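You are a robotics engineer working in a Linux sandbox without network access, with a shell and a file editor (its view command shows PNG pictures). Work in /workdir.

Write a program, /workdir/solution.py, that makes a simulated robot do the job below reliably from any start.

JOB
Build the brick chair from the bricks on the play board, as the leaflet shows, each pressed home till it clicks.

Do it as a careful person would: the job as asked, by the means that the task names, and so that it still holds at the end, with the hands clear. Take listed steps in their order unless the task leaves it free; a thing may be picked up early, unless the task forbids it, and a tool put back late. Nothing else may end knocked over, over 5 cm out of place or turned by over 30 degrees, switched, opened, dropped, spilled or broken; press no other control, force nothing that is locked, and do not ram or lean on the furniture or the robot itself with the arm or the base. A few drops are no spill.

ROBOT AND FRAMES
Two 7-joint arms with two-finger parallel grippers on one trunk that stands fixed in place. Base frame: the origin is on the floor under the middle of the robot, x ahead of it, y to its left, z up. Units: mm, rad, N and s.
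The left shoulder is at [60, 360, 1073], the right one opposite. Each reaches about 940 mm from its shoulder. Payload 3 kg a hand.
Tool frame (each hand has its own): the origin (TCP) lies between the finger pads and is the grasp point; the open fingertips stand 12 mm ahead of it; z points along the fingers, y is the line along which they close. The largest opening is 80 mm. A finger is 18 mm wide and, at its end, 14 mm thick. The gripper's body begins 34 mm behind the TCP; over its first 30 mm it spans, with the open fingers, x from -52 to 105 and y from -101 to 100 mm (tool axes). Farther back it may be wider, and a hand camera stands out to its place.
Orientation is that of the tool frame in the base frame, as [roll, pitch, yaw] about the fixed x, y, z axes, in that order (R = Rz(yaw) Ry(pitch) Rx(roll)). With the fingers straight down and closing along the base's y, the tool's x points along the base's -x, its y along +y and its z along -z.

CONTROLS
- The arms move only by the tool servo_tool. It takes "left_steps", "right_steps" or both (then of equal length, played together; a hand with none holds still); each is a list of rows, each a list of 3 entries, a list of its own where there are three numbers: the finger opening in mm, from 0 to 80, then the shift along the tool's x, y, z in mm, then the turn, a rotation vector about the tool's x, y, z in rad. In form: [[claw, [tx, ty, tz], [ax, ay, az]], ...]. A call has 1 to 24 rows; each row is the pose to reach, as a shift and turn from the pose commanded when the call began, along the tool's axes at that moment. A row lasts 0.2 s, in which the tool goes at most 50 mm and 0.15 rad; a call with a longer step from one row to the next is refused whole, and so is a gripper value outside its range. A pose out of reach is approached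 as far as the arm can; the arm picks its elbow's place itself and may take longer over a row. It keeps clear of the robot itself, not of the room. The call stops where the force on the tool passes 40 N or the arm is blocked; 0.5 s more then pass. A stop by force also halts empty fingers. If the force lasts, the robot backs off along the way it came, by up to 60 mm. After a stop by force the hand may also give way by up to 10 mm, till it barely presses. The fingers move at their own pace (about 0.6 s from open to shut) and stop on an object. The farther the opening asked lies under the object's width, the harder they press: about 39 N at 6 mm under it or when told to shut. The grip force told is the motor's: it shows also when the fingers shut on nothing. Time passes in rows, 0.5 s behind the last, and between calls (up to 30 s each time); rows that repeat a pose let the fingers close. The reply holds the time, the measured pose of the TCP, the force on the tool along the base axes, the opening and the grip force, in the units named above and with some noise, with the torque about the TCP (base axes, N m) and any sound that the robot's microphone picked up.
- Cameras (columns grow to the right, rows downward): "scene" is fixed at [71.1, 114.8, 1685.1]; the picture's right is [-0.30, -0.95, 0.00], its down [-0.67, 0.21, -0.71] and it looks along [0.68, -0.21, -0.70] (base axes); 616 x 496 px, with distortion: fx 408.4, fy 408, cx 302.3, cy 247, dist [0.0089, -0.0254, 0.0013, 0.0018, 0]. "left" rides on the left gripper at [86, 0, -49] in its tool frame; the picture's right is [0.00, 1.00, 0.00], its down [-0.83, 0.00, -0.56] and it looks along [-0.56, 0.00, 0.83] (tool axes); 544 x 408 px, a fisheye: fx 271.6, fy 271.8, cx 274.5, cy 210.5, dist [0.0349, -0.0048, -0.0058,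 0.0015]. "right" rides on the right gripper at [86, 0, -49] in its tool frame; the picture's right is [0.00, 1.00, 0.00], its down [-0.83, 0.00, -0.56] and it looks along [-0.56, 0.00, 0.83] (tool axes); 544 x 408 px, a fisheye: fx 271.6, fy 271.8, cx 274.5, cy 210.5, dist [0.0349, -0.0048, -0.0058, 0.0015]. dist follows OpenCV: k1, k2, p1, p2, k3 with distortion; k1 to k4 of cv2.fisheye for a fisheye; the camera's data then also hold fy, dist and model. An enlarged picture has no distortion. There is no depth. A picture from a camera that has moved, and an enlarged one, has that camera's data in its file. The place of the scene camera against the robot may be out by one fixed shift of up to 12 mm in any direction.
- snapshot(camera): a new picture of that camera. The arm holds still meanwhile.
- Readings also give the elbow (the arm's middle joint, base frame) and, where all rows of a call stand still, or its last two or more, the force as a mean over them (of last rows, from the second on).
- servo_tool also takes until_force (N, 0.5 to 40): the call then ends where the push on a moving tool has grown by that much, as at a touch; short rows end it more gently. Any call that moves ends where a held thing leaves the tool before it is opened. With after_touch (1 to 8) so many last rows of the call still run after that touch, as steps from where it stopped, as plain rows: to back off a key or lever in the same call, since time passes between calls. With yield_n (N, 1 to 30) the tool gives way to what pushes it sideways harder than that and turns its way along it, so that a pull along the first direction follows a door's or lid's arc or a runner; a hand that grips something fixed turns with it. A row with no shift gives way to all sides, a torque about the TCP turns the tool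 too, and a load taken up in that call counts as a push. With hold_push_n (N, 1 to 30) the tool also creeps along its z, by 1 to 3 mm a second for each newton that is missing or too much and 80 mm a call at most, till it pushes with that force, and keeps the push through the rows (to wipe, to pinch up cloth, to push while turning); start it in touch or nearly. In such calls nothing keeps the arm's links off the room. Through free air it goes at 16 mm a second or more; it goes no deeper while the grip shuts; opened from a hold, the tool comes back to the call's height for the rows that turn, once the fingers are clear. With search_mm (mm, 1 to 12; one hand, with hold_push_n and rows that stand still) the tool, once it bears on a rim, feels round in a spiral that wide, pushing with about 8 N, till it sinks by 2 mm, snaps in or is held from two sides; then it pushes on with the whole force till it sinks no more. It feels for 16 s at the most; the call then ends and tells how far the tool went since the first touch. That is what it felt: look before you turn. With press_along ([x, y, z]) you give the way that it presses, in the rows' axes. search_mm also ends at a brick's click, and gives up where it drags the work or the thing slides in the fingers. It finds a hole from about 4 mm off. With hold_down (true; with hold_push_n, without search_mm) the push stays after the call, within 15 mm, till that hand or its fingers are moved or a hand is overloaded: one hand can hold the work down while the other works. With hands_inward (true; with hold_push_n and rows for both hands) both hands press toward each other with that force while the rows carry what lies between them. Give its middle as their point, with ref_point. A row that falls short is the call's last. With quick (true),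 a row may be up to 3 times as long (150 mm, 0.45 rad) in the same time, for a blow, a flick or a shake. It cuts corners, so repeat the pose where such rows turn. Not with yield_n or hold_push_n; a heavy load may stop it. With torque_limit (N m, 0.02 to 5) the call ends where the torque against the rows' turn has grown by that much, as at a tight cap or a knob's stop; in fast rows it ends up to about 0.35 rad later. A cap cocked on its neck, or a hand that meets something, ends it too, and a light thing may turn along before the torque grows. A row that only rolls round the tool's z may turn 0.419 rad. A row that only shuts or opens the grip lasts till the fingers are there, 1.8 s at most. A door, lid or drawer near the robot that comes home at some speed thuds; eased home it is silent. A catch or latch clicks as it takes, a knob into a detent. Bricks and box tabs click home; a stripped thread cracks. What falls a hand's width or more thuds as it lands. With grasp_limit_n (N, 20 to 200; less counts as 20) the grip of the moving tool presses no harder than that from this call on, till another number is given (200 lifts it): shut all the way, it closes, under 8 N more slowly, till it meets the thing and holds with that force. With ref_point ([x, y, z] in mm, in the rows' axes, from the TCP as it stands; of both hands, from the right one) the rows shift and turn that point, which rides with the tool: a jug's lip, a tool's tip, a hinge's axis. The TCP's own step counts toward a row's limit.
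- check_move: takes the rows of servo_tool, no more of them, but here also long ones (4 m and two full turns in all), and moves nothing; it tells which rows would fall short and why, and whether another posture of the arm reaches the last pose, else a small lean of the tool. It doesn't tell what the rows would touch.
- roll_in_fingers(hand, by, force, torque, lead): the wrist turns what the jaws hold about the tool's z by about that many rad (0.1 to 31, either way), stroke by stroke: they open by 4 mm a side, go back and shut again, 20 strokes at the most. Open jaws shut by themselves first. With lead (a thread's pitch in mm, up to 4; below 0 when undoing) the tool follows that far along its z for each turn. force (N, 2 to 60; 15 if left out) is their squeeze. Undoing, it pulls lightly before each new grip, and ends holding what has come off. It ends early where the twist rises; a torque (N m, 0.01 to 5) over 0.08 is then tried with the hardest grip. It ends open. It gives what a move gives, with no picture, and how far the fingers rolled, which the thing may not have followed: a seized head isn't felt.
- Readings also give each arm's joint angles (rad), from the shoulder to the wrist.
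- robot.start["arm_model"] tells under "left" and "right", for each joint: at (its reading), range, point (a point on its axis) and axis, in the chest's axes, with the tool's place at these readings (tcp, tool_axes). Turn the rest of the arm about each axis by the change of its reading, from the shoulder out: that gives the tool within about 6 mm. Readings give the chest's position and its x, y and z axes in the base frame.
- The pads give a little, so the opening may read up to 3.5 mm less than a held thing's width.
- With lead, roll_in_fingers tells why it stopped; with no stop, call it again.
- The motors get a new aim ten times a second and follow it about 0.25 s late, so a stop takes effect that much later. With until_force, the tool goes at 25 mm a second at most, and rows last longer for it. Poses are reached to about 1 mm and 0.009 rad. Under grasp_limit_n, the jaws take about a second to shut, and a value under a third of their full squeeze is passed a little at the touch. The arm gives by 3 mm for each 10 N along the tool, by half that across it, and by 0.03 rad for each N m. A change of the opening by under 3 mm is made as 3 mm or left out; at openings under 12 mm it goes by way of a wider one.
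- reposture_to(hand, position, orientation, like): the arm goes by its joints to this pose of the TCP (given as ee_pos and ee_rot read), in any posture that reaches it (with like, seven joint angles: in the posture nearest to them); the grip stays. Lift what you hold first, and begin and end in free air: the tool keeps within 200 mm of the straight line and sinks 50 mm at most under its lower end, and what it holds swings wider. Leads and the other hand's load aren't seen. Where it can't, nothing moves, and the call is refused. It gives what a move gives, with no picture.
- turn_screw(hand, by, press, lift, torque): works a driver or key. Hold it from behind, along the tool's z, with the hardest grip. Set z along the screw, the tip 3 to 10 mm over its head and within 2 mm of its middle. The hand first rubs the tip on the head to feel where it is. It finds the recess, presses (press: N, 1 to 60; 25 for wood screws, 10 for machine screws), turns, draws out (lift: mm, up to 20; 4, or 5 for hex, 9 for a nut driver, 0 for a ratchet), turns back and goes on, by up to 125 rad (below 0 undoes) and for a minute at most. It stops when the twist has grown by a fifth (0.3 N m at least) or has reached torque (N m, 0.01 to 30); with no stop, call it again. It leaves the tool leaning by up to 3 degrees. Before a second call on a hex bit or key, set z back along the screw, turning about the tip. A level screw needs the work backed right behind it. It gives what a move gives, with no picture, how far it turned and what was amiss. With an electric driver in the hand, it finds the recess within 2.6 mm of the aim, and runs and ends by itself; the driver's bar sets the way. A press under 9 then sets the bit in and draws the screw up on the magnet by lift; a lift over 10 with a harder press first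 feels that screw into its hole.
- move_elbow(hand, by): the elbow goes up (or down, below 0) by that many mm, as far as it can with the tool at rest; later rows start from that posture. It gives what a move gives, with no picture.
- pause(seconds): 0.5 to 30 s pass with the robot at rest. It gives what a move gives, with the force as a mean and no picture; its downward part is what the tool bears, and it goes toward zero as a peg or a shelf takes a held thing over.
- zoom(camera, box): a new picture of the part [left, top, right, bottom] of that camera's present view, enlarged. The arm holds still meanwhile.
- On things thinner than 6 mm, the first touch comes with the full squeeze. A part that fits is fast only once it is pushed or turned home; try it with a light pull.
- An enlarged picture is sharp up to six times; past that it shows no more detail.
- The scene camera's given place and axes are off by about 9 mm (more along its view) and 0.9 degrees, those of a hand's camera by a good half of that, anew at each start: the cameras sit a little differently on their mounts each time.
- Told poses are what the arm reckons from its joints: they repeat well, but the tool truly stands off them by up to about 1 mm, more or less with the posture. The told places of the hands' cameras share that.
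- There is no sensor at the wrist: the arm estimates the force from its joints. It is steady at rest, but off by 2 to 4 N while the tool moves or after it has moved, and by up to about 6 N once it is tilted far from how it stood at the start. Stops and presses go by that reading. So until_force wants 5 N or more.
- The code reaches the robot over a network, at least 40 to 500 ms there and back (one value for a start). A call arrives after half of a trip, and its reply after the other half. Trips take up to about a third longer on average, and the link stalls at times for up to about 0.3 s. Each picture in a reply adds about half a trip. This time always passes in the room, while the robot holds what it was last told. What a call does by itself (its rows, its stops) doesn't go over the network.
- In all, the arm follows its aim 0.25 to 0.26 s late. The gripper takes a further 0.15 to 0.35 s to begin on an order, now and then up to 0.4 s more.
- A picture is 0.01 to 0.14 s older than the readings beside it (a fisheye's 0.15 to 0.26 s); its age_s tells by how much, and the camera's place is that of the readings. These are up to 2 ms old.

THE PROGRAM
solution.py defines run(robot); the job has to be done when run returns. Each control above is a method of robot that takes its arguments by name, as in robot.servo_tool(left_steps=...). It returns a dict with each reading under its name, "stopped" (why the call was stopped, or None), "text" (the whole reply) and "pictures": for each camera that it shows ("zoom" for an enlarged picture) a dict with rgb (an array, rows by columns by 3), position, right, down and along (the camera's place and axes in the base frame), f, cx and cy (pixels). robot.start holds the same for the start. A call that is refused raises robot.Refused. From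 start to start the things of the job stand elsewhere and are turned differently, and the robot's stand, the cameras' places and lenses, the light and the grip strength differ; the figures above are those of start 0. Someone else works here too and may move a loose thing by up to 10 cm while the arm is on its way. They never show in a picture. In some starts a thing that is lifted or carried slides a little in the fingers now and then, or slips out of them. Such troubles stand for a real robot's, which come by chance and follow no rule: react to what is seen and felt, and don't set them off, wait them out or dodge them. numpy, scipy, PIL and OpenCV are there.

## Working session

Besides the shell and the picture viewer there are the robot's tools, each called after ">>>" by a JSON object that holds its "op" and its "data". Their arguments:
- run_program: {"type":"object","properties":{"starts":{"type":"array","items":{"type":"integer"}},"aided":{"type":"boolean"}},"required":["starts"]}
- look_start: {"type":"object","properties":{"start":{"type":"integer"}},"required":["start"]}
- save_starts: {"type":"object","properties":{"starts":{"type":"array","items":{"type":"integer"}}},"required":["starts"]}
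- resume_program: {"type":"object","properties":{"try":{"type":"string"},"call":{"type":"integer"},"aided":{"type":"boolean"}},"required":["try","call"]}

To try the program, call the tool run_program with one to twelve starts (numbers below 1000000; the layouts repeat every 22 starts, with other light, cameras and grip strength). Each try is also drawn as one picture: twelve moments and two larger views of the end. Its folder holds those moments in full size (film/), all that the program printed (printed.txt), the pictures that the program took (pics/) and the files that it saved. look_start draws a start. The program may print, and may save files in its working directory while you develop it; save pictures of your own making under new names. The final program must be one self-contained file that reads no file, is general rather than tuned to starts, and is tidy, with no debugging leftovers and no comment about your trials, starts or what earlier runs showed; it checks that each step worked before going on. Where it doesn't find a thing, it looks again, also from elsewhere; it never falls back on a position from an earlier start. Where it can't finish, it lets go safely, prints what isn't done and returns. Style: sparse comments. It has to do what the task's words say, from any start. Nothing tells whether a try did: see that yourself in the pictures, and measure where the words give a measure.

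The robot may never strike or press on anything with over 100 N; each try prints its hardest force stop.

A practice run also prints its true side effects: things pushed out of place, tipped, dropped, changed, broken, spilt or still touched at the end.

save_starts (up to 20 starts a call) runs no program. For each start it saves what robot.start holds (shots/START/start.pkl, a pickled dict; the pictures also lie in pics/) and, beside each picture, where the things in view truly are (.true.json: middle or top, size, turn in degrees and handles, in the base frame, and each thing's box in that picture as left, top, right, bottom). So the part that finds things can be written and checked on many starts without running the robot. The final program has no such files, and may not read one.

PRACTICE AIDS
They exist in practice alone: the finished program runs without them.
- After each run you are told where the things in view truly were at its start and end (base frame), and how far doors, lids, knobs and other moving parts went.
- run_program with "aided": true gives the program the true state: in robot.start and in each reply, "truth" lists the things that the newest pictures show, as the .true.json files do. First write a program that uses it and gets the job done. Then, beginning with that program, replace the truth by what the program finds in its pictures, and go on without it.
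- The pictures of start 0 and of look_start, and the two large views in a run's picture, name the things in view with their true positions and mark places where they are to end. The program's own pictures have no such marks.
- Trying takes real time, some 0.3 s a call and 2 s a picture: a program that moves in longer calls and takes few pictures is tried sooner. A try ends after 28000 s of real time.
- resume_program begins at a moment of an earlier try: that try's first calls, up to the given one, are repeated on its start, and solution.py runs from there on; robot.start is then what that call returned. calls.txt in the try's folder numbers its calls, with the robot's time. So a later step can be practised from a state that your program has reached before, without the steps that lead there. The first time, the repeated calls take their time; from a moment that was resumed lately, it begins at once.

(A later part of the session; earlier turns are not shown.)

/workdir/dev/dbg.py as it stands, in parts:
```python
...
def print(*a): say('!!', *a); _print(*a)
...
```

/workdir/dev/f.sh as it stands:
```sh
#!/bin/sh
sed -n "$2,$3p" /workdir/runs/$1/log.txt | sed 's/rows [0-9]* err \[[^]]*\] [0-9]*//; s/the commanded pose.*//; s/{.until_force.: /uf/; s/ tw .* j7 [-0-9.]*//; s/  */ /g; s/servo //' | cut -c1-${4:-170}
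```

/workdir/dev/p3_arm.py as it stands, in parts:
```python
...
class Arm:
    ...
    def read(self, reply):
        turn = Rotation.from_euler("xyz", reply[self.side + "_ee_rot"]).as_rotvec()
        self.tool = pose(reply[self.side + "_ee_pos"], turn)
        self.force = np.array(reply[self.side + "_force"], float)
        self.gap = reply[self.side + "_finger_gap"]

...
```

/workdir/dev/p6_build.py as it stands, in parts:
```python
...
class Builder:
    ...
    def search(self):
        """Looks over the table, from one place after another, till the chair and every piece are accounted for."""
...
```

```bash
cd /workdir/dev; export OMP_NUM_THREADS=1; cat > ps4.py <<'E'
import re,sys,glob,numpy as np,collections
def rows_of(pat):
    rows=[]
    for f in sorted(glob.glob(f'/workdir/runs/{pat}_*/log.txt')):
        cur=None
        for l in open(f):
            if l.startswith('> press_home'): cur=[]
            elif l.startswith('PRESS') and cur is not None: rows.append((f.split('/')[3],int(l.split()[1]),cur));cur=None
            elif cur is not None and 'REL' in l:
                F=np.array(re.search(r'F\[([^\]]*)\]',l)[1].split(),float);R=np.array(re.search(r'REL \[([^\]]*)\]',l)[1].split(),float)
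                cur.append((F[2],*R,'click' in l,'search_mm' in l,'stopped' in l))
    return rows
for pat in sys.argv[1:]:
    rows=rows_of(pat.rstrip('v'));C=collections.Counter();S=[]
    for run,b,c in rows:
        t=[i for i in range(1,len(c)) if c[i][3]<5.6 and c[i-1][3]>5.6]
        sp=[i for i in range(len(c)) if c[i][5]];cl=[i for i in range(len(c)) if c[i][4]]
        C[(min(len(t),5) if not sp else 'sp','' if cl else 'no')]+=1
        if len(t)>4 or sp or not cl: S.append(f'{run[1:3]}_{run[9:]} p{b} '+' '.join(f'({c[i][1]:.1f},{c[i][2]:.1f}){c[i][3]:.1f}' for i in t)+(f' SP({c[sp[0]][1]:.1f},{c[sp[0]][2]:.1f}){c[sp[0]][3]:.1f}' if sp else '')+(' OK' if cl else ' NO'))
    print(pat,len(rows),'calls/press',np.mean([len(c) for _,_,c in rows]).round(1),sorted(C.items(),key=str))
    if pat.endswith('v'): print('\n'.join(S))
E
python3 ps4.py 014 015 016 017v
```

```text
014 142 calls/press 13.5 [(('sp', ''), 13), (('sp', 'no'), 20), ((1, ''), 78), ((2, ''), 16), ((3, ''), 9), ((4, ''), 4), ((5, ''), 2)]
015 160 calls/press 10.4 [(('sp', ''), 11), (('sp', 'no'), 4), ((0, ''), 1), ((0, 'no'), 1), ((1, ''), 101), ((2, ''), 19), ((2, 'no'), 1), ((3, ''), 11), ((4, ''), 4), ((4, 'no'), 1), ((5, ''), 6)]
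016 164 calls/press 12.0 [(('sp', ''), 2), (('sp', 'no'), 7), ((1, ''), 99), ((2, ''), 19), ((3, ''), 26), ((4, ''), 3), ((5, ''), 8)]
017v 172 calls/press 16.1 [(('sp', ''), 3), (('sp', 'no'), 19), ((1, ''), 98), ((2, ''), 24), ((2, 'no'), 1), ((3, ''), 11), ((4, ''), 4), ((5, ''), 12)]
17_56 p7 (0.1,-0.2)3.9 (-0.9,-0.8)3.9 (0.1,0.5)4.0 (-1.1,-0.0)3.9 (0.7,-0.5)4.1 (-0.7,0.1)4.0 (1.1,-0.3)3.2 OK
17_56 p8 (0.3,-0.4)4.1 (-0.2,0.5)3.8 (-0.0,-1.1)4.1 (1.3,-1.3)4.1 (0.6,-1.1)4.0 (-0.9,-1.4)4.1 (-0.4,-2.7)4.1 (-0.3,-2.0)4.0 (-0.6,-0.6)4.1 (0.7,-0.5)3.1 OK
17_56 p11 (-0.0,0.6)3.9 (0.5,0.3)4.0 (-0.5,-0.7)3.8 (0.6,-0.6)3.9 (-0.3,-1.4)3.7 (-0.2,-0.6)3.9 (1.2,-0.5)3.2 OK
17_59 p1 (-0.3,-0.6)4.0 (-0.3,-0.3)3.8 NO
17_59 p3 (-0.4,-0.2)3.9 (0.5,-0.5)3.9 (0.4,0.3)3.9 (-0.6,0.2)4.0 (0.3,0.6)4.1 (0.2,-0.1)3.6 (0.4,-1.0)2.9 OK
17_59 p7 (0.0,0.4)4.0 (-0.1,-0.6)4.0 (0.9,0.2)3.8 (-1.3,-0.3)3.9 (0.1,-0.6)3.0 OK
17_59 p8 (-0.7,0.4)3.9 (0.4,0.1)3.6 (-0.3,-0.9)3.8 (-0.3,-0.8)3.9 (-1.3,-0.4)3.8 (-0.5,-0.6)3.8 (-0.5,0.8)5.5 (0.6,-0.8)3.1 OK
17_59 p12 (-0.9,-0.6)3.7 (-0.0,0.1)3.7 (0.5,-1.1)3.7 (0.4,-0.9)3.6 (-0.7,-0.2)3.6 (0.5,-0.2)3.7 (0.3,-0.6)3.5 (-1.0,-0.3)3.3 (-0.1,-0.5)3.5 (-0.6,1.0)3.5 (0.4,-0.0)3.5 (-0.8,0.9)3.5 (-0.6,0.9)3.7 SP(-3.1,0.4)3.6 NO
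17_59 p12 (0.0,-0.0)4.2 (-0.9,-0.3)3.9 (0.3,-0.6)3.8 (-0.7,-0.4)3.5 (0.6,0.2)3.5 (-0.5,0.0)3.5 (-0.3,-1.1)3.8 (0.8,-0.1)3.0 OK
17_59 p14 (0.7,-1.1)3.6 (-0.9,-0.3)3.4 (0.3,-0.3)3.5 (-0.7,0.5)3.5 (0.5,0.5)3.5 (-0.4,-0.4)3.5 (-0.5,-0.4)3.6 (-0.1,0.2)3.6 (0.7,-0.7)3.7 (-1.2,0.5)3.5 (1.7,0.0)2.8 OK
17_60 p1 (-0.3,-0.5)4.5 (0.2,-0.7)4.4 (-0.5,0.2)4.2 (0.4,-0.1)4.3 (-0.5,0.8)4.1 (0.0,-0.4)4.3 (-0.4,0.1)4.1 (-0.0,0.7)4.1 (0.4,-0.8)4.2 (-0.1,0.7)4.3 (0.9,-0.1)4.0 (-2.5,0.2)4.4 (-1.8,-0.4)4.5 SP(-2.6,2.4)4.2 NO
17_60 p1 (-0.7,-0.2)4.2 (0.2,-0.5)3.9 (-0.8,0.4)4.0 (-0.2,0.2)4.2 (-0.5,-0.4)4.1 (-0.1,0.4)4.2 (-0.4,0.4)4.2 (0.1,0.1)4.1 (0.5,-0.1)4.1 (1.3,0.8)4.1 (0.6,0.4)4.0 (1.0,-0.1)4.2 (0.0,0.4)4.2 SP(-0.8,3.3)4.0 NO
17_60 p1 (-0.7,-0.2)4.4 (0.7,-0.4)4.3 (0.2,-0.5)4.1 (-0.2,-0.1)4.1 (-0.2,0.0)4.1 (0.4,0.7)4.1 (0.3,0.5)4.2 (-1.1,0.2)3.9 (0.1,-0.5)3.9 (-1.8,0.1)3.9 (-1.6,-0.0)4.1 (-1.1,0.7)3.8 (-1.7,-0.4)4.0 SP(0.0,-0.2)4.0 NO
17_60 p1 (-0.3,-0.2)4.0 (0.0,0.4)3.8 (-1.1,0.6)4.0 (-0.6,-0.2)3.8 (-1.5,0.5)3.7 (-0.1,-0.5)3.6 (-2.4,0.0)3.7 (-2.2,0.1)3.9 (-1.2,-1.2)3.7 (-1.8,0.4)3.7 (0.6,0.4)3.8 (-2.2,-0.6)3.5 (-1.5,-0.3)3.8 SP(-2.0,3.1)3.6 NO
17_60 p1 (-0.3,-0.1)4.1 (-0.1,0.6)4.1 (-0.5,-0.0)4.2 (0.8,-0.4)4.3 (0.3,0.9)4.2 (0.3,0.6)4.2 (-1.0,-0.5)4.1 (0.4,0.4)4.1 (-0.8,0.1)4.2 (-0.0,-1.0)4.0 (-0.3,-1.0)4.2 (-0.6,-1.0)4.0 (-0.1,-0.3)4.1 SP(2.3,-0.8)4.3 NO
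17_60 p6 (-0.5,0.0)3.8 (1.0,-2.4)3.6 (1.0,-1.6)3.7 (0.8,-1.3)3.8 (0.7,-2.5)3.9 (1.5,-1.7)3.8 (0.2,-1.6)4.1 (1.1,-2.6)3.7 (1.3,-2.0)3.8 (0.7,-1.8)3.9 (-0.1,-3.0)3.8 (-0.3,-1.8)3.9 (0.3,-1.1)3.6 SP(0.4,-1.6)-0.2 OK
17_60 p14 (-0.0,0.1)4.1 (0.4,0.1)4.0 (-0.7,0.1)4.2 (-0.1,-0.6)3.9 (1.0,-0.4)4.2 (-0.5,1.1)3.1 OK
17_62 p9 (0.2,-0.3)3.9 (-0.2,-0.6)3.9 (1.1,-0.7)3.7 (-0.3,-0.7)3.7 (0.7,-0.3)3.6 (-0.7,-0.2)3.9 (0.4,-0.6)3.8 (0.1,0.1)3.8 (0.2,-1.2)3.7 (0.4,-0.2)3.7 (1.8,-0.5)3.6 (0.0,-0.4)3.6 SP(-2.8,-0.9)3.7 NO
17_66 p3 (-0.1,0.2)3.7 (0.2,-1.4)3.7 (-0.4,-0.4)3.5 (0.8,-1.1)3.4 (-1.1,-0.9)2.9 OK
17_67 p1 (-0.8,-0.2)4.2 (0.1,-0.1)4.3 (-0.8,0.1)4.0 (0.0,0.2)4.0 (0.6,-0.5)3.9 (0.3,-0.1)4.1 (0.8,0.0)4.0 (-0.5,-0.8)4.1 (-0.8,0.6)4.0 (0.4,0.0)4.0 (-0.4,1.4)4.0 (0.5,0.7)4.1 (-0.2,-0.4)4.1 SP(-0.7,2.6)3.9 NO
17_67 p1 (-0.9,-0.3)3.9 (-0.7,-0.1)4.0 (0.7,-0.4)4.0 (0.1,-0.9)4.0 (-0.8,-0.6)3.9 (0.3,-0.4)4.0 (0.2,0.1)3.9 (-1.2,0.1)4.0 (0.1,0.5)4.0 (0.9,0.1)4.0 (-0.0,0.3)3.8 (-0.3,-0.4)3.9 SP(-1.4,2.0)3.6 NO
17_67 p3 (-0.2,-0.6)4.1 (1.2,-0.4)4.1 (0.3,-0.3)4.1 (-0.4,-0.5)4.2 (-0.0,-0.2)4.0 (-0.7,0.6)4.0 (0.1,0.4)3.8 (0.7,-0.8)3.9 (-1.6,-0.4)3.8 (0.8,-0.6)3.8 (-1.6,-0.7)3.8 (0.3,0.1)3.8 (-0.9,-0.5)3.6 SP(1.5,-0.4)3.8 NO
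17_67 p3 (-0.5,0.1)4.5 (0.2,-0.5)4.3 (0.1,-0.1)4.3 (0.1,-0.0)4.3 (0.2,0.7)4.0 (0.9,-0.5)4.2 (0.3,-0.2)4.2 (-1.2,-1.1)4.2 (-0.8,-0.5)3.9 (0.0,-0.2)4.0 (-0.8,-0.0)4.0 (0.6,-0.3)3.9 (-0.5,-0.3)4.0 SP(-1.2,2.1)3.8 NO
17_67 p3 (-0.5,-0.3)4.4 (0.2,-0.9)4.4 (0.8,0.3)4.6 (-0.6,0.6)4.3 (0.1,-0.0)4.4 (0.8,0.8)4.3 (0.1,0.6)4.4 (0.2,-0.9)4.4 (0.2,-0.0)4.3 (-1.4,-0.4)4.3 (0.5,-0.8)4.2 (-1.4,0.5)4.2 (-0.7,-0.4)4.5 SP(2.2,-0.7)4.3 NO
17_67 p8 (-0.4,0.1)4.1 (0.7,0.2)3.8 (0.0,-0.4)3.7 (-0.6,-0.0)3.7 (-0.7,-1.0)3.0 OK
17_67 p9 (0.1,-0.3)3.9 (-0.3,0.2)4.0 (0.7,0.0)3.7 (-1.5,-0.9)3.9 (-0.4,0.3)3.8 (-1.1,-0.6)3.8 (-0.8,-1.5)3.6 (0.4,-0.3)3.9 (-1.3,-0.6)3.7 (-0.9,-0.9)3.8 (0.0,-1.4)3.7 (0.2,0.6)3.6 (-0.0,-0.4)3.8 SP(3.2,0.2)3.6 NO
17_78 p2 (-0.1,0.3)4.1 (-0.7,0.0)4.2 (0.5,-0.4)4.1 (-0.2,-0.8)4.3 (0.4,0.6)4.1 (-0.7,-0.7)4.4 (-0.3,-0.4)4.2 (1.2,-0.1)4.2 (-0.2,0.4)4.2 (-0.2,0.2)4.1 (0.6,-0.1)4.1 (-1.2,1.0)4.2 (-0.4,-0.6)4.1 SP(2.4,-0.6)3.9 NO
17_78 p2 (-0.9,0.7)4.3 (-0.2,0.1)4.3 (-0.2,-0.6)4.5 (-0.1,-0.1)4.4 (-0.1,0.1)4.3 (0.6,0.1)4.4 (0.3,-0.3)4.2 (-1.5,-0.7)4.4 (-1.5,-0.3)4.4 (-0.1,0.6)4.5 (-1.6,0.1)4.2 (-0.6,-0.4)4.2 (-0.3,0.4)4.4 SP(1.3,0.9)4.4 NO
17_78 p7 (0.4,-0.2)4.3 (-0.2,-0.2)4.2 (0.6,0.4)4.1 (-0.0,0.1)4.2 (-0.9,-0.9)4.1 (-0.2,0.3)4.3 (-1.2,-0.5)3.9 (-0.8,0.2)4.1 (-0.3,-1.6)4.0 (0.4,-0.6)4.2 (0.9,-0.9)4.1 (1.8,-0.5)4.0 (0.2,0.3)4.2 SP(0.3,-2.4)2.8 OK
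17_78 p8 (0.5,-0.2)4.1 (-0.7,-0.8)4.2 (-0.2,-0.1)4.1 (0.3,0.8)4.2 (-1.1,-0.5)3.9 (-0.6,0.1)4.0 (0.0,-1.1)4.0 (1.0,0.1)3.9 (0.8,0.0)4.1 (-0.0,0.2)4.0 (0.6,-0.6)4.2 (-0.8,0.6)4.1 (0.2,0.1)4.0 SP(-2.9,-1.6)4.1 NO
17_78 p8 (-0.2,-1.2)4.3 (-0.5,-0.3)4.2 (0.6,-0.6)4.1 (0.4,-0.0)4.1 (-0.3,0.1)4.5 (0.9,-0.4)4.4 (0.8,0.5)4.0 (1.4,-0.6)4.1 (0.9,-0.4)3.9 (0.8,-0.1)4.1 (-0.6,-0.3)4.1 (0.9,-0.0)4.0 (0.0,-0.7)4.1 SP(-2.6,-1.8)3.8 NO
17_78 p8 (0.1,-0.2)4.1 (-0.7,-0.5)4.0 (0.1,0.3)4.0 (-0.9,0.4)4.1 (0.3,-0.6)4.1 (1.1,-0.3)3.8 (0.3,-1.0)3.9 (0.9,-1.1)4.2 (2.2,-0.5)3.7 (1.7,-1.7)3.8 (0.4,-1.0)4.1 (1.4,-1.7)4.0 (0.4,-1.2)3.8 SP(-3.0,-1.7)3.7 NO
17_78 p11 (-0.1,-0.5)4.2 (0.6,0.2)4.1 (-0.6,-0.2)4.1 (-0.3,-0.2)4.1 (-0.3,0.1)4.0 (0.6,-1.2)4.0 (0.6,-0.1)4.1 (-0.1,-0.1)4.0 (0.3,0.2)4.1 (-0.7,0.5)4.1 (0.6,0.5)4.2 (-0.4,0.4)4.0 (-0.2,1.1)4.2 SP(-1.3,5.3)3.9 NO
17_78 p11 (-0.2,-0.5)3.8 (0.6,-1.1)4.0 (0.4,0.1)4.2 (0.6,-0.9)3.8 (0.7,-1.3)3.7 (1.4,-1.9)3.2 OK
17_78 p14 (0.0,-0.6)5.5 (0.2,-0.2)4.1 (-0.2,0.6)4.0 (0.1,-1.1)4.2 (-0.9,0.1)4.0 (0.7,0.2)4.1 (-0.2,-0.4)4.1 (1.1,-0.8)4.1 (-0.4,-0.4)4.3 (0.2,0.0)4.2 (0.8,0.7)3.9 (0.8,-0.7)4.0 (-0.6,0.0)3.9 (0.4,-0.4)4.0 SP(1.4,-3.0)2.5 OK
```

```bash
cd /workdir/dev; grep -n -E '^(> |!!|PRESS|   AIM|   fit.*(measure_held|locate green))' ../runs/017_start60/log.txt | sed -n 1,62p | cut -c1-175
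```

```text
1:> survey [built None, cpu 0]
29:> search [built 1, cpu 12]
32:   fit #53 locate green base plate+0 w10 s=0.82 [656.67 -21.03 788.63] y45.7 t[ 0.1  -0.21] d[ 0.46 -0.44  1.15]
56:> pick [built 1, cpu 27] G(brown 2x2 brick [742.8  250.92 789.67] y23.5 t[-0.28 -0.84] left cost 14 open 46 direct True lean [ 0.84 -0.28] spare 113) 
60:!! Trying again: the brown 2x2 brick is not where it was seen
61:> search [built 1, cpu 27]
64:   fit #80 locate green base plate+0 w10 s=0.64 [656.89 -21.52 789.06] y45.8 t[0.32 0.02] d[ 0.22 -0.49  0.42]
66:> pick [built 1, cpu 30] G(brown 2x2 brick [727.53 162.27 788.43] y27.4 t[-0.05  0.24] left cost 10 open 46 direct True lean [-0.24 -0.05] spare 108) 
73:   fit #92 measure_held brown 2x2 brick+0 w4 s=0.78 [728.32 161.96 829.35] y27.2 t[0.12 0.07] d[0.84 0.35 0.5 ]
74:> mount [built 1, cpu 31]
76:   fit #96 measure_held brown 2x2 brick+0 w4 s=0.78 [646.95 -77.14 822.52] y-44.0 t[ 0.23 -0.17] d[ 0.03 -0.04 -0.11]
77:   fit #98 locate green base plate+0 w10 s=0.75 [656.85 -21.92 789.09] y45.7 t[ 0.04 -0.29] d[-0.04 -0.4   0.03]
78:   AIM [-0.64  0.19 -0.01] -0
79:> press_home [built 1, cpu 32] [646.07 -78.14 813.7 ] y135.8 t[ 0.24 -0.12]
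134:PRESS 1 4.2 54
135:> lift_off [built 1, cpu 32]
137:   fit #156 measure_held brown 2x2 brick+0 w4 s=0.80 [646.52 -80.83 807.24] y-43.7 t[-0.3  -0.38] d[-0.13  0.1   0.18]
138:   fit #158 locate green base plate+0 w10 s=0.74 [658.08 -27.26 789.36] y45.2 t[ 0.05 -0.33] d[ 1.03 -1.84  0.27]
140:   fit #162 measure_held brown 2x2 brick+0 w4 s=0.79 [646.58 -83.03 811.11] y-44.7 t[ 0.23 -0.24] d[ 0.   -0.07 -0.03]
141:   fit #164 locate green base plate+0 w10 s=0.74 [658.09 -27.34 789.3 ] y45.2 t[ 0.03 -0.33] d[ 0.01 -0.07 -0.06]
142:   AIM [-0.63  0.16 -0.01] -0
143:> press_home [built 1, cpu 33] [646.74 -83.53 813.72] y135.1 t[0.54 0.01]
189:PRESS 1 4.0 45
190:> lift_off [built 1, cpu 34]
192:   fit #213 measure_held brown 2x2 brick+0 w4 s=0.79 [644.48 -85.53 806.37] y-44.8 t[0.3  0.52] d[ 0.05 -0.06  0.11]
193:   fit #215 locate green base plate+0 w10 s=0.73 [657.73 -31.26 789.3 ] y44.2 t[ 0.07 -0.34] d[ 1.39 -1.05  0.  ]
195:   fit #219 measure_held brown 2x2 brick+0 w4 s=0.78 [646.2  -87.44 811.69] y-45.8 t[-0.09 -0.82] d[-0.03  0.02  0.02]
196:   fit #221 locate green base plate+0 w10 s=0.75 [657.78 -31.24 789.36] y44.2 t[-0.01 -0.31] d[0.05 0.02 0.06]
197:   AIM [-0.61  0.17 -0.01] -1
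198:> press_home [built 1, cpu 35] [645.47 -87.21 813.66] y134.3 t[0.47 0.15]
253:PRESS 1 4.0 54
254:> lift_off [built 1, cpu 36]
256:   fit #279 measure_held brown 2x2 brick+0 w4 s=0.79 [645.96 -84.77 805.65] y-45.9 t[-0.19 -0.77] d[-0.13  0.12  0.23]
257:   fit #281 locate green base plate+0 w10 s=0.73 [654.39 -32.6  789.02] y46.0 t[ 0.07 -0.32] d[-3.48 -1.5  -0.34]
259:   fit #285 measure_held brown 2x2 brick+0 w4 s=0.79 [644.86 -88.76 810.84] y-44.1 t[-0.14  0.06] d[ 0.09 -0.13 -0.1 ]
260:   fit #287 locate green base plate+0 w10 s=0.73 [654.37 -32.51 789.52] y46.0 t[ 0.11 -0.27] d[-0.03  0.09  0.5 ]
261:   AIM [-0.52  0.13 -0.01] -0
262:> press_home [built 1, cpu 37] [643.8  -88.86 813.74] y136.0 t[0.52 0.36]
316:PRESS 1 3.6 53
317:> lift_off [built 1, cpu 37]
319:   fit #344 measure_held brown 2x2 brick+0 w4 s=0.80 [643.02 -90.85 806.99] y-43.5 t[0.12 0.42] d[-0.07  0.04  0.2 ]
320:   fit #346 locate green base plate+0 w10 s=0.73 [656.5  -36.36 789.53] y44.6 t[ 0.1  -0.33] d[ 2.86 -0.23  0.01]
322:   fit #350 measure_held brown 2x2 brick+0 w4 s=0.76 [645.31 -92.36 811.55] y-45.3 t[-0.12 -0.45] d[ 0.04 -0.06 -0.05]
323:   fit #352 locate green base plate+0 w10 s=0.72 [656.36 -36.28 789.24] y44.6 t[ 0.05 -0.3 ] d[-0.14  0.08 -0.29]
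324:   AIM [-0.63  0.19 -0.01] -0
325:> press_home [built 1, cpu 38] [644.48 -92.35 813.29] y134.7 t[0.65 0.32]
376:PRESS 1 4.3 50
377:> lift_off [built 1, cpu 38]
379:   fit #406 measure_held brown 2x2 brick+0 w4 s=0.81 [644.09 -87.92 805.71] y-45.4 t[-0.41 -0.49] d[-0.07  0.01  0.14]
380:   fit #408 locate green base plate+0 w10 s=0.73 [657.21 -35.84 789.44] y43.6 t[ 0.05 -0.35] d[ 1.93 -1.76  0.2 ]
382:   fit #412 measure_held brown 2x2 brick+0 w4 s=0.76 [645.16 -92.22 812.39] y-46.4 t[ 0.22 -0.45] d[-0.03  0.01  0.  ]
383:   fit #414 locate green base plate+0 w10 s=0.74 [657.57 -36.12 789.22] y43.6 t[ 0.02 -0.3 ] d[ 0.35 -0.29 -0.22]
384:   AIM [-0.65  0.12 -0.01] -0
385:> press_home [built 1, cpu 40] [644.71 -92.12 813.13] y133.6 t[0.84 0.5 ]
393:PRESS 1 -0.1 7
394:> finish_part [built 1, cpu 40] 
398:   fit #427 locate green base plate+1 w10 s=0.77 [657.78 -36.23 789.35] y43.8 t[ 0.07 -0.27] d[-0.13  0.8   0.13]
401:> pick [built 2, cpu 41] G(brown 2x2 brick [650.14  93.37 788.6 ] y4.4 t[-1.71 -0.99] right cost 15 open 46 direct True lean [ 0.99 -1.71] spare 68) 
409:   fit #440 measure_held brown 2x2 brick+0 w4 s=0.79 [647.74  95.73 830.46] y94.1 t[-0.08  0.44] d[-0.07  0.65  0.62]
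410:> mount [built 2, cpu 42]
412:   fit #444 measure_held brown 2x2 brick+0 w4 s=0.75 [600.37 -46.43 823.02] y43.8 t[ 0.2 -0.1] d[-0.1  -0.06  0.01]
413:   fit #446 locate green base plate+1 w10 s=0.74 [657.97 -34.07 789.69] y43.7 t[0.22 0.18] d[0.19 2.16 0.33]
```

```bash
cd /workdir/dev; sed -n 79,134p ../runs/017_start60/log.txt | sed 's/rows [0-9]* err //; s/  */ /g; s/servo //' | cut -c1-190; sed -n 385,393p ../runs/017_start60/log.txt | sed 's/rows [0-9]* err //; s/  */ /g; s/servo //' | cut -c1-190
```

```text
> press_home [built 1, cpu 32] [646.07 -78.14 813.7 ] y135.8 t[ 0.24 -0.12]
 #100 l t135.3 [646.1 -77.9 819.6] F[-1.2 -0.8 0.1] g31.0 [ 0.03 0.24 -0.6 ] 4 REL [ 0.1 -0.19 5.91] rot [-0. -3. -3.] {'until_force': 10} 
 #101 l t136.4 [646.1 -77.8 819.5] F[-0.8 -0.2 -0.4] g31.0 [ 0.08 0.51 -1.2 ] 4 REL [ 0.17 -0.26 5.81] rot [-0. -3. 5.] 
 #102 l t137.6 [646. -77.9 820.7] F[-0.2 -1. -0.3] g31.0 [ 0.03 0.67 -0.59] 4 REL [ 0.17 -0.12 7.01] rot [-0. -3. -4.] 
 #103 l t138.7 [646.6 -77.9 818.2] F[-0.9 -0.1 3.5] g31.0 [0.63 0.67 1.91] 4 REL [-0.26 -0.54 4.51] rot [-0. -3. -4.] 
 #104 l t139.9 [646.3 -77.7 820.8] F[-0.3 -0.9 -0.5] g31.0 [ 0.33 0.87 -0.49] 4 REL [ 0.09 -0.48 7.11] rot [-0. -3. -4.] 
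 #105 l t141.0 [645.4 -78.9 819.9] F[ 0.2 -0.5 0.2] g31.0 [-0.16 -0.04 -0.88] 6 REL [-0.1 1.01 6.21] rot [-0. -3. -4.] 
 #106 l t142.1 [646.2 -77.2 820.8] F[-0.8 -0.8 -0.1] g31.0 [ 0.28 0.93 -0.23] 3 REL [ 0.52 -0.76 7.11] rot [-0. -3. 5.] 
 #107 l t143.3 [646.4 -77.5 818.1] F[-1.6 0. 3.8] g31.0 [0.48 0.63 2.18] 3 REL [ 0.16 -0.68 4.41] rot [-0. -3. 5.] 
 #108 l t144.4 [645.4 -77.6 820. ] F[-0.5 -1.7 -0.5] g31.0 [-0.52 0.53 -1.03] 3 REL [0.81 0.09 6.31] rot [-0. -3. 5.] 
 #109 l t145.6 [646.5 -77.9 820.7] F[-1.3 -1.2 -0.6] g31.0 [ 0.21 0.71 -0.49] 5 REL [-0.19 -0.46 7.01] rot [-0. -3. 5.] 
 #110 l t146.7 [645.6 -78.1 820.8] F[-1.1 -1.7 -0.7] g31.0 [-0.12 0.75 0.04] 3 REL [0.32 0.3 7.11] rot [-0. -3. -4.] 
 #111 l t147.8 [646.2 -78.5 817.9] F[-2.1 -0.7 4.2] g31.0 [0.48 0.35 2.24] 6 REL [-0.45 0.17 4.21] rot [-0. -6. -4.] 
 #112 l t149.0 [646. -78.4 820.2] F[-0.5 -1.4 -0.9] g31.0 [ 0.28 0.45 -0.56] 3 REL [-0.18 0.23 6.51] rot [-0. -3. -3.] 
 #113 l t150.1 [646. -78.4 820.4] F[-0.5 -1.4 -1.1] g31.0 [ 0.55 0.02 -0.36] 4 REL [-0.18 0.23 6.71] rot [-0. -3. -3.] 
 #114 l t151.2 [645.1 -77.4 820.3] F[-0.6 -1.3 -0.2] g31.0 [-0.08 0.6 -0.28] 6 REL [1.16 0.15 6.61] rot [-0. -3. -3.] 
 #115 l t152.4 [645.8 -77.7 818. ] F[-1.3 -0.3 4.2] g31.0 [0.62 0.3 2.02] 7 REL [ 0.42 -0.13 4.31] rot [-0. -5. -3.] 
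 #116 l t153.5 [645.4 -77.9 819.9] F[ 0. -0.9 -1. ] g31.0 [ 0.22 0.1 -0.68] 6 REL [0.6 0.29 6.21] rot [-0. -3. -3.] 
 #117 l t154.7 [645.5 -77.8 819.9] F[ 0. -0.9 -0.9] g31.0 [ 0.2 0.56 -0.93] 3 REL [0.6 0.16 6.21] rot [-0. -3. 5.] 
 #118 l t155.8 [645.7 -78.8 820.9] F[-0.5 -0.4 -1.1] g31.0 [ 0.36 -0. -0.18] 5 REL [-0.24 0.74 7.21] rot [-0. -3. 5.] 
 #119 l t156.9 [645.8 -79. 817.8] F[-1.5 -0.3 3.5] g31.0 [ 0.46 -0.2 1.92] 6 REL [-0.49 0.81 4.11] rot [-0. -5. 5.] 
 #120 l t158.1 [645.2 -78.6 819.8] F[-1.3 -1.4 -0.8] g31.0 [-0.14 0.2 -1.28] 5 REL [0.26 0.95 6.11] rot [-0. -3. 5.] 
 #121 l t159.2 [645.2 -78.5 820.9] F[-1.3 -1.1 -1. ] g31.0 [-0.44 -0.06 -0.52] 3 REL [0.32 0.86 7.21] rot [-0. -3. -4.] 
 #122 l t160.3 [646.1 -77.3 820.8] F[-1.7 -1.6 -1. ] g31.0 [ 0.17 0.87 -0.02] 5 REL [ 0.52 -0.62 7.11] rot [-0. -3. -4.] 
 #123 l t161.5 [646.3 -77.8 818. ] F[-1.2 -0.7 3.2] g31.0 [0.37 0.37 2.29] 5 REL [ 0.02 -0.41 4.31] rot [-0. -3. -4.] 
 #124 l t162.6 [645.5 -77.9 819.9] F[ 0.3 -1.2 -1.5] g31.0 [-0.43 0.27 -0.92] 5 REL [0.53 0.22 6.21] rot [-0. -3. -4.] 
 #125 l t163.8 [645.6 -77.8 820. ] F[ 0.2 -1.3 -1.3] g31.0 [-0.3 0.68 -1.07] 3 REL [0.53 0.09 6.31] rot [-0. -3. 5.] 
 #126 l t164.9 [645.9 -78.1 820.6] F[ 0.2 -1.4 -0.4] g31.0 [ 0.1 0.76 -0.63] 5 REL [0.1 0.09 6.91] rot [-0. -3. -4.] 
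 #127 l t166.0 [646.2 -78.4 817.8] F[-0.7 -0.4 3.7] g31.0 [0.4 0.46 1.47] 6 REL [-0.36 0.09 4.11] rot [-0. -5. -4.] 
 #128 l t167.2 [646.2 -78.2 820.5] F[ 0.4 -1.7 -0.3] g31.0 [ 0.4 0.66 -0.73] 5 REL [-0.18 -0.05 6.81] rot [-0. -3. -4.] 
 #129 l t168.3 [645.2 -78.3 820.7] F[ 0.4 -2. -0.8] g31.0 [ 0.08 0.55 -0.27] 7 REL [0.46 0.72 7.01] rot [-0. -3. -4.] 
 #130 l t169.4 [645.5 -78.6 817.8] F[-1. -1.1 3.6] g31.0 [0.38 0.25 1.83] 9 REL [-0.02 0.73 4.11] rot [-0. -6. -4.] 
 #131 l t170.6 [644.9 -78.5 820.2] F[-1. -1.8 -0.9] g31.0 [-0.22 0.35 -0.77] 7 REL [0.54 1.07 6.51] rot [-0. -3. -4.] 
 #132 l t171.8 [645. -78.4 820.1] F[-0.7 -1.2 -1.1] g31.0 [-0.42 -0.06 -0.87] 3 REL [0.54 0.94 6.41] rot [-0. -3. 5.] 
 #133 l t172.9 [646.1 -77.6 820. ] F[-0.7 -1.4 -0.8] g31.0 [ 0.46 0.32 -1.05] 4 REL [ 0.31 -0.4 6.31] rot [-0. -3. 5.] 
 #134 l t174.1 [646.3 -77.3 817.9] F[-1.7 -0.5 3.6] g31.0 [0.66 0.62 1.16] 4 REL [ 0.37 -0.75 4.21] rot [-0. -3. 5.] 
 #135 l t175.2 [646.2 -77.5 819.8] F[-0.9 -1. 0. ] g31.0 [ 0.56 0.42 -1.25] 4 REL [ 0.31 -0.54 6.11] rot [-0. -3. 5.] 
 #136 l t176.3 [645.1 -77.5 820.9] F[-0.8 -1.1 -0.5] g31.0 [ 0.25 0.76 -0.49] 4 REL [1.09 0.22 7.21] rot [-0. -3. -4.] 
 #137 l t177.4 [645.4 -78.5 819.7] F[-0.4 -1. 0.3] g31.0 [ 0.42 0.1 -1.09] 6 REL [0.18 0.72 6.01] rot [-0. -3. -4.] 
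 #138 l t178.6 [645.6 -78.7 818. ] F[-0.9 -0.8 3.5] g31.0 [ 0.62 -0.1 1.22] 6 REL [-0.1 0.73 4.31] rot [-0. -3. -4.] 
 #139 l t179.7 [645.1 -78.3 819.9] F[ 0. -1.5 0.1] g31.0 [ 0.12 0.3 -0.89] 6 REL [0.54 0.79 6.21] rot [-0. -3. -4.] 
 #140 l t180.8 [645.2 -78.2 820. ] F[-0.2 -1.1 0. ] g31.0 [ 0.09 -0.05 -1.04] 3 REL [0.53 0.66 6.31] rot [-0. -3. 5.] 
 #141 l t182.0 [645. -77.1 821. ] F[-0.3 -1.6 0. ] g31.0 [-0.16 0.67 -0.2 ] 5 REL [1.44 0.01 7.31] rot [-0. -3. 5.] 
 #142 l t183.1 [645.4 -77.4 817.7] F[-1. -0.9 3.7] g31.0 [0.24 0.37 1.81] 5 REL [ 0.95 -0.05 4.01] rot [-0. -3. 5.] 
 #143 l t184.3 [646.2 -77.9 817.9] F[-2.2 -0.1 7.7] g31.0 [ 1.04 -0.13 4.71] 5 REL [ 0.03 -0.25 4.21] rot [-0. -3. 5.] 
 #144 l t185.4 [646.3 -78. 817.9] F[-2.5 -0.1 12.4] g31.0 [ 1.14 -0.23 7.41] 5 REL [-0.11 -0.25 4.21] rot [-0. -3. 5.] 
 #145 l t186.6 [646.4 -78.1 817.9] F[-4.4 1.3 17.6] g31.0 [ 1.24 -0.33 10.11] 5 REL [-0.26 -0.25 4.21] rot [-0. -3. 5.] 
 #146 l t187.7 [644.9 -77.1 820.6] F[-1.5 -1.1 -1. ] g31.0 [-0.26 0.67 -0.6 ] 5 REL [1.52 0.08 6.91] rot [-0. -3. 5.] 
 #147 l t188.8 [648.3 -79.6 820. ] F[-1.6 -1.5 -0.3] g31.0 [ 0.59 0.09 -0.86] 3 REL [-2.66 -0.51 6.31] rot [-0. -3. -4.] 
 #148 l t190.0 [648.3 -79.5 820. ] F[-1.7 -1.4 -0.5] g31.0 [ 0.94 -0.01 -1.02] 5 REL [-2.59 -0.58 6.31] rot [-0. -3. -4.] 
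 #149 l t191.1 [647.7 -80. 818.1] F[-2. -1.7 2.9] g31.0 [ 0.34 -0.51 1.38] 6 REL [-2.55 0.19 4.41] rot [-0. -5. -4.] 
 #150 l t192.2 [647.6 -79. 820. ] F[-0.9 -1.1 -0.8] g31.0 [ 0.24 0.49 -1.02] 5 REL [-1.74 -0.45 6.31] rot [-0. -3. -4.] 
 #151 l t193.4 [647.6 -79.1 818.2] F[-1.8 -1. 3.4] g31.0 [ 0.53 -0.26 1.5 ] 5 REL [-1.81 -0.38 4.51] rot [-0. -3. -4.] 
 #152 l t194.5 [647.6 -79.1 818.2] F[-1.5 -0.9 2.8] g31.0 [ 0. -0. 0.5] 0 REL [-1.81 -0.38 4.51] rot [-0. -3. -4.] 
 #153 l t211.7 [646.1 -81.5 817.9] F[ 2.3 -1.5 6.7] g31.0 [-1.5 -2.4 0.2] 15 REL [-2.58 2.37 4.22] rot [ -0. -12. -16.] {'hold_push_n': 26, 'search_mm': 3} the left tool went since the first
PRESS 1 4.2 54
> press_home [built 1, cpu 40] [644.71 -92.12 813.13] y133.6 t[0.84 0.5 ]
 #416 l t567.7 [644.6 -92.1 820.3] F[-0.7 -0.5 0.5] g31.0 [-0.11 0.02 0.67] 7 REL [0.19 0.11 7.17] rot [3. 6. 0.] {'until_force': 10} 
 #417 l t568.9 [645.6 -91.9 819.7] F[-0.3 -0.8 0.5] g31.0 [0.71 0.28 0.64] 7 REL [-0.35 -0.75 6.57] rot [3. 6. 0.] 
 #418 l t570.0 [644.7 -93.2 819.5] F[ 0.1 -1.1 0.6] g31.0 [ 0.48 -0.8 0.5 ] 7 REL [-0.67 0.8 6.37] rot [3. 6. 0.] 
 #419 l t571.2 [645. -92.9 816.2] F[ 0.1 -0.6 2.5] g31.0 [ 0.78 -0.5 1.57] 7 REL [-0.66 0.38 3.07] rot [3. 6. 0.] 
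 #420 l t572.3 [645.1 -93. 816.2] F[-1. 0.6 6.6] g31.0 [ 0.88 -0.6 4.27] 7 REL [-0.8 0.37 3.07] rot [3. 6. 0.] 
 #421 l t573.4 [645.1 -93. 815.7] F[-1.9 0.2 11.2] g31.0 [ 0.88 -0.6 6.47] 3 REL [-0.89 0.37 2.57] rot [3. 1. 0.] 
 #422 l t574.6 [645.1 -93. 813. ] F[-1.1 -0.1 9.9] g31.0 [ 0.88 -0.6 6.47] 3 REL [-0.89 0.37 -0.13] rot [3. 1. 0.] click 
PRESS 1 -0.1 7
```

```bash
cd /workdir/dev; export OMP_NUM_THREADS=1; cat > ps5.py <<'E'
import sys;sys.argv=sys.argv[:1];exec(open('ps4.py').read())
X=[];Y=[];K=[]
for run,b,c in rows_of('016')+rows_of('017'):
    c=np.array(c,float)
    t=[i for i in range(1,len(c)) if c[i][3]<5.2 and c[i-1][3]>5.2]
    if c[:,5].any() or not c[:,4].any() or not t: continue
    if any(c[i+1][3]<5.2 for i in t[:-1]): continue
    d=np.array([c[i][1:3]-c[i-1][1:3] for i in t[:-1]]).reshape(-1,2).sum(0)
    X.append(d);Y.append(c[t[-1]][1:3]);K.append(len(t))
X,Y,K=map(np.array,(X,Y,K))
for lo,hi in ((1,1),(2,2),(3,4),(5,20)):
    m=(K>=lo)&(K<=hi);print(lo,hi,m.sum(),'mean',Y[m].mean(0).round(2),'sd',Y[m].std(0).round(2),'cumdelta',X[m].mean(0).round(2),X[m].std(0).round(2), 'slope',[np.polyfit(X[m][:,k],Y[m][:,k],1).round(2) for k in (0,1)] if lo>1 else '')
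# first touch success by position
P=[];S=[];B=[]
for run,b,c in rows_of('015')+rows_of('016')+rows_of('017'):
    c=np.array(c,float)
    t=[i for i in range(1,len(c)) if c[i][3]<5.2 and c[i-1][3]>5.2]
    if t: P.append(np.r_[c[t[0]][1:3],c[t[0]-1][1:3]]);S.append(len(t)==1 and c[:,4].any() and not c[:,5].any());B.append(b)
P,S,B=map(np.array,(P,S,B))
for k,n in enumerate(('touch x','touch y','before x','before y')):
    print(n,' '.join(f'{a:.1f}:{S[m].mean():.2f}({m.sum()})' for a in np.arange(-1.2,1.2,.3) for m in [(P[:,k]>=a)&(P[:,k]<a+.3)] if m.sum()>3))
print(' '.join(f'p{b}:{S[B==b].mean():.2f}' for b in range(1,15)))
E
python3 ps5.py
```

```text
1 1 197 mean [-0.1  -0.04] sd [0.36 0.33] cumdelta [0. 0.] [0. 0.] slope 
2 2 39 mean [-0.42 -0.06] sd [0.47 0.39] cumdelta [-0.29  0.06] [0.31 0.39] slope [array([-0.16, -0.46]), array([-0.18, -0.05])]
3 4 31 mean [ 0.31 -0.01] sd [0.46 0.27] cumdelta [-0.21 -0.09] [0.53 0.53] slope [array([0.24, 0.36]), array([-0.05, -0.02])]
5 20 6 mean [ 0.27 -0.01] sd [0.77 0.61] cumdelta [-1.19 -0.02] [0.56 1.19] slope [array([-0.62, -0.46]), array([ 0.22, -0.  ])]
touch x -1.2:0.12(17) -0.9:0.42(50) -0.6:0.61(89) -0.3:0.61(159) 0.0:0.70(120) 0.3:0.71(42) 0.6:0.77(13)
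touch y -1.2:0.20(5) -0.9:0.50(18) -0.6:0.50(88) -0.3:0.68(149) 0.0:0.73(127) 0.3:0.59(66) 0.6:0.38(34) 0.9:0.00(4)
before x -1.2:0.20(5) -0.9:0.43(28) -0.6:0.61(75) -0.3:0.60(144) 0.0:0.67(158) 0.3:0.60(62) 0.6:0.44(18)
before y -0.9:0.48(23) -0.6:0.59(64) -0.3:0.65(168) 0.0:0.65(153) 0.3:0.49(55) 0.6:0.50(18) 0.9:0.50(8)
p1:0.52 p2:0.66 p3:0.66 p4:0.66 p5:0.58 p6:0.47 p7:0.45 p8:0.61 p9:0.65 p10:0.79 p11:0.56 p12:0.74 p13:0.70 p14:0.43
```

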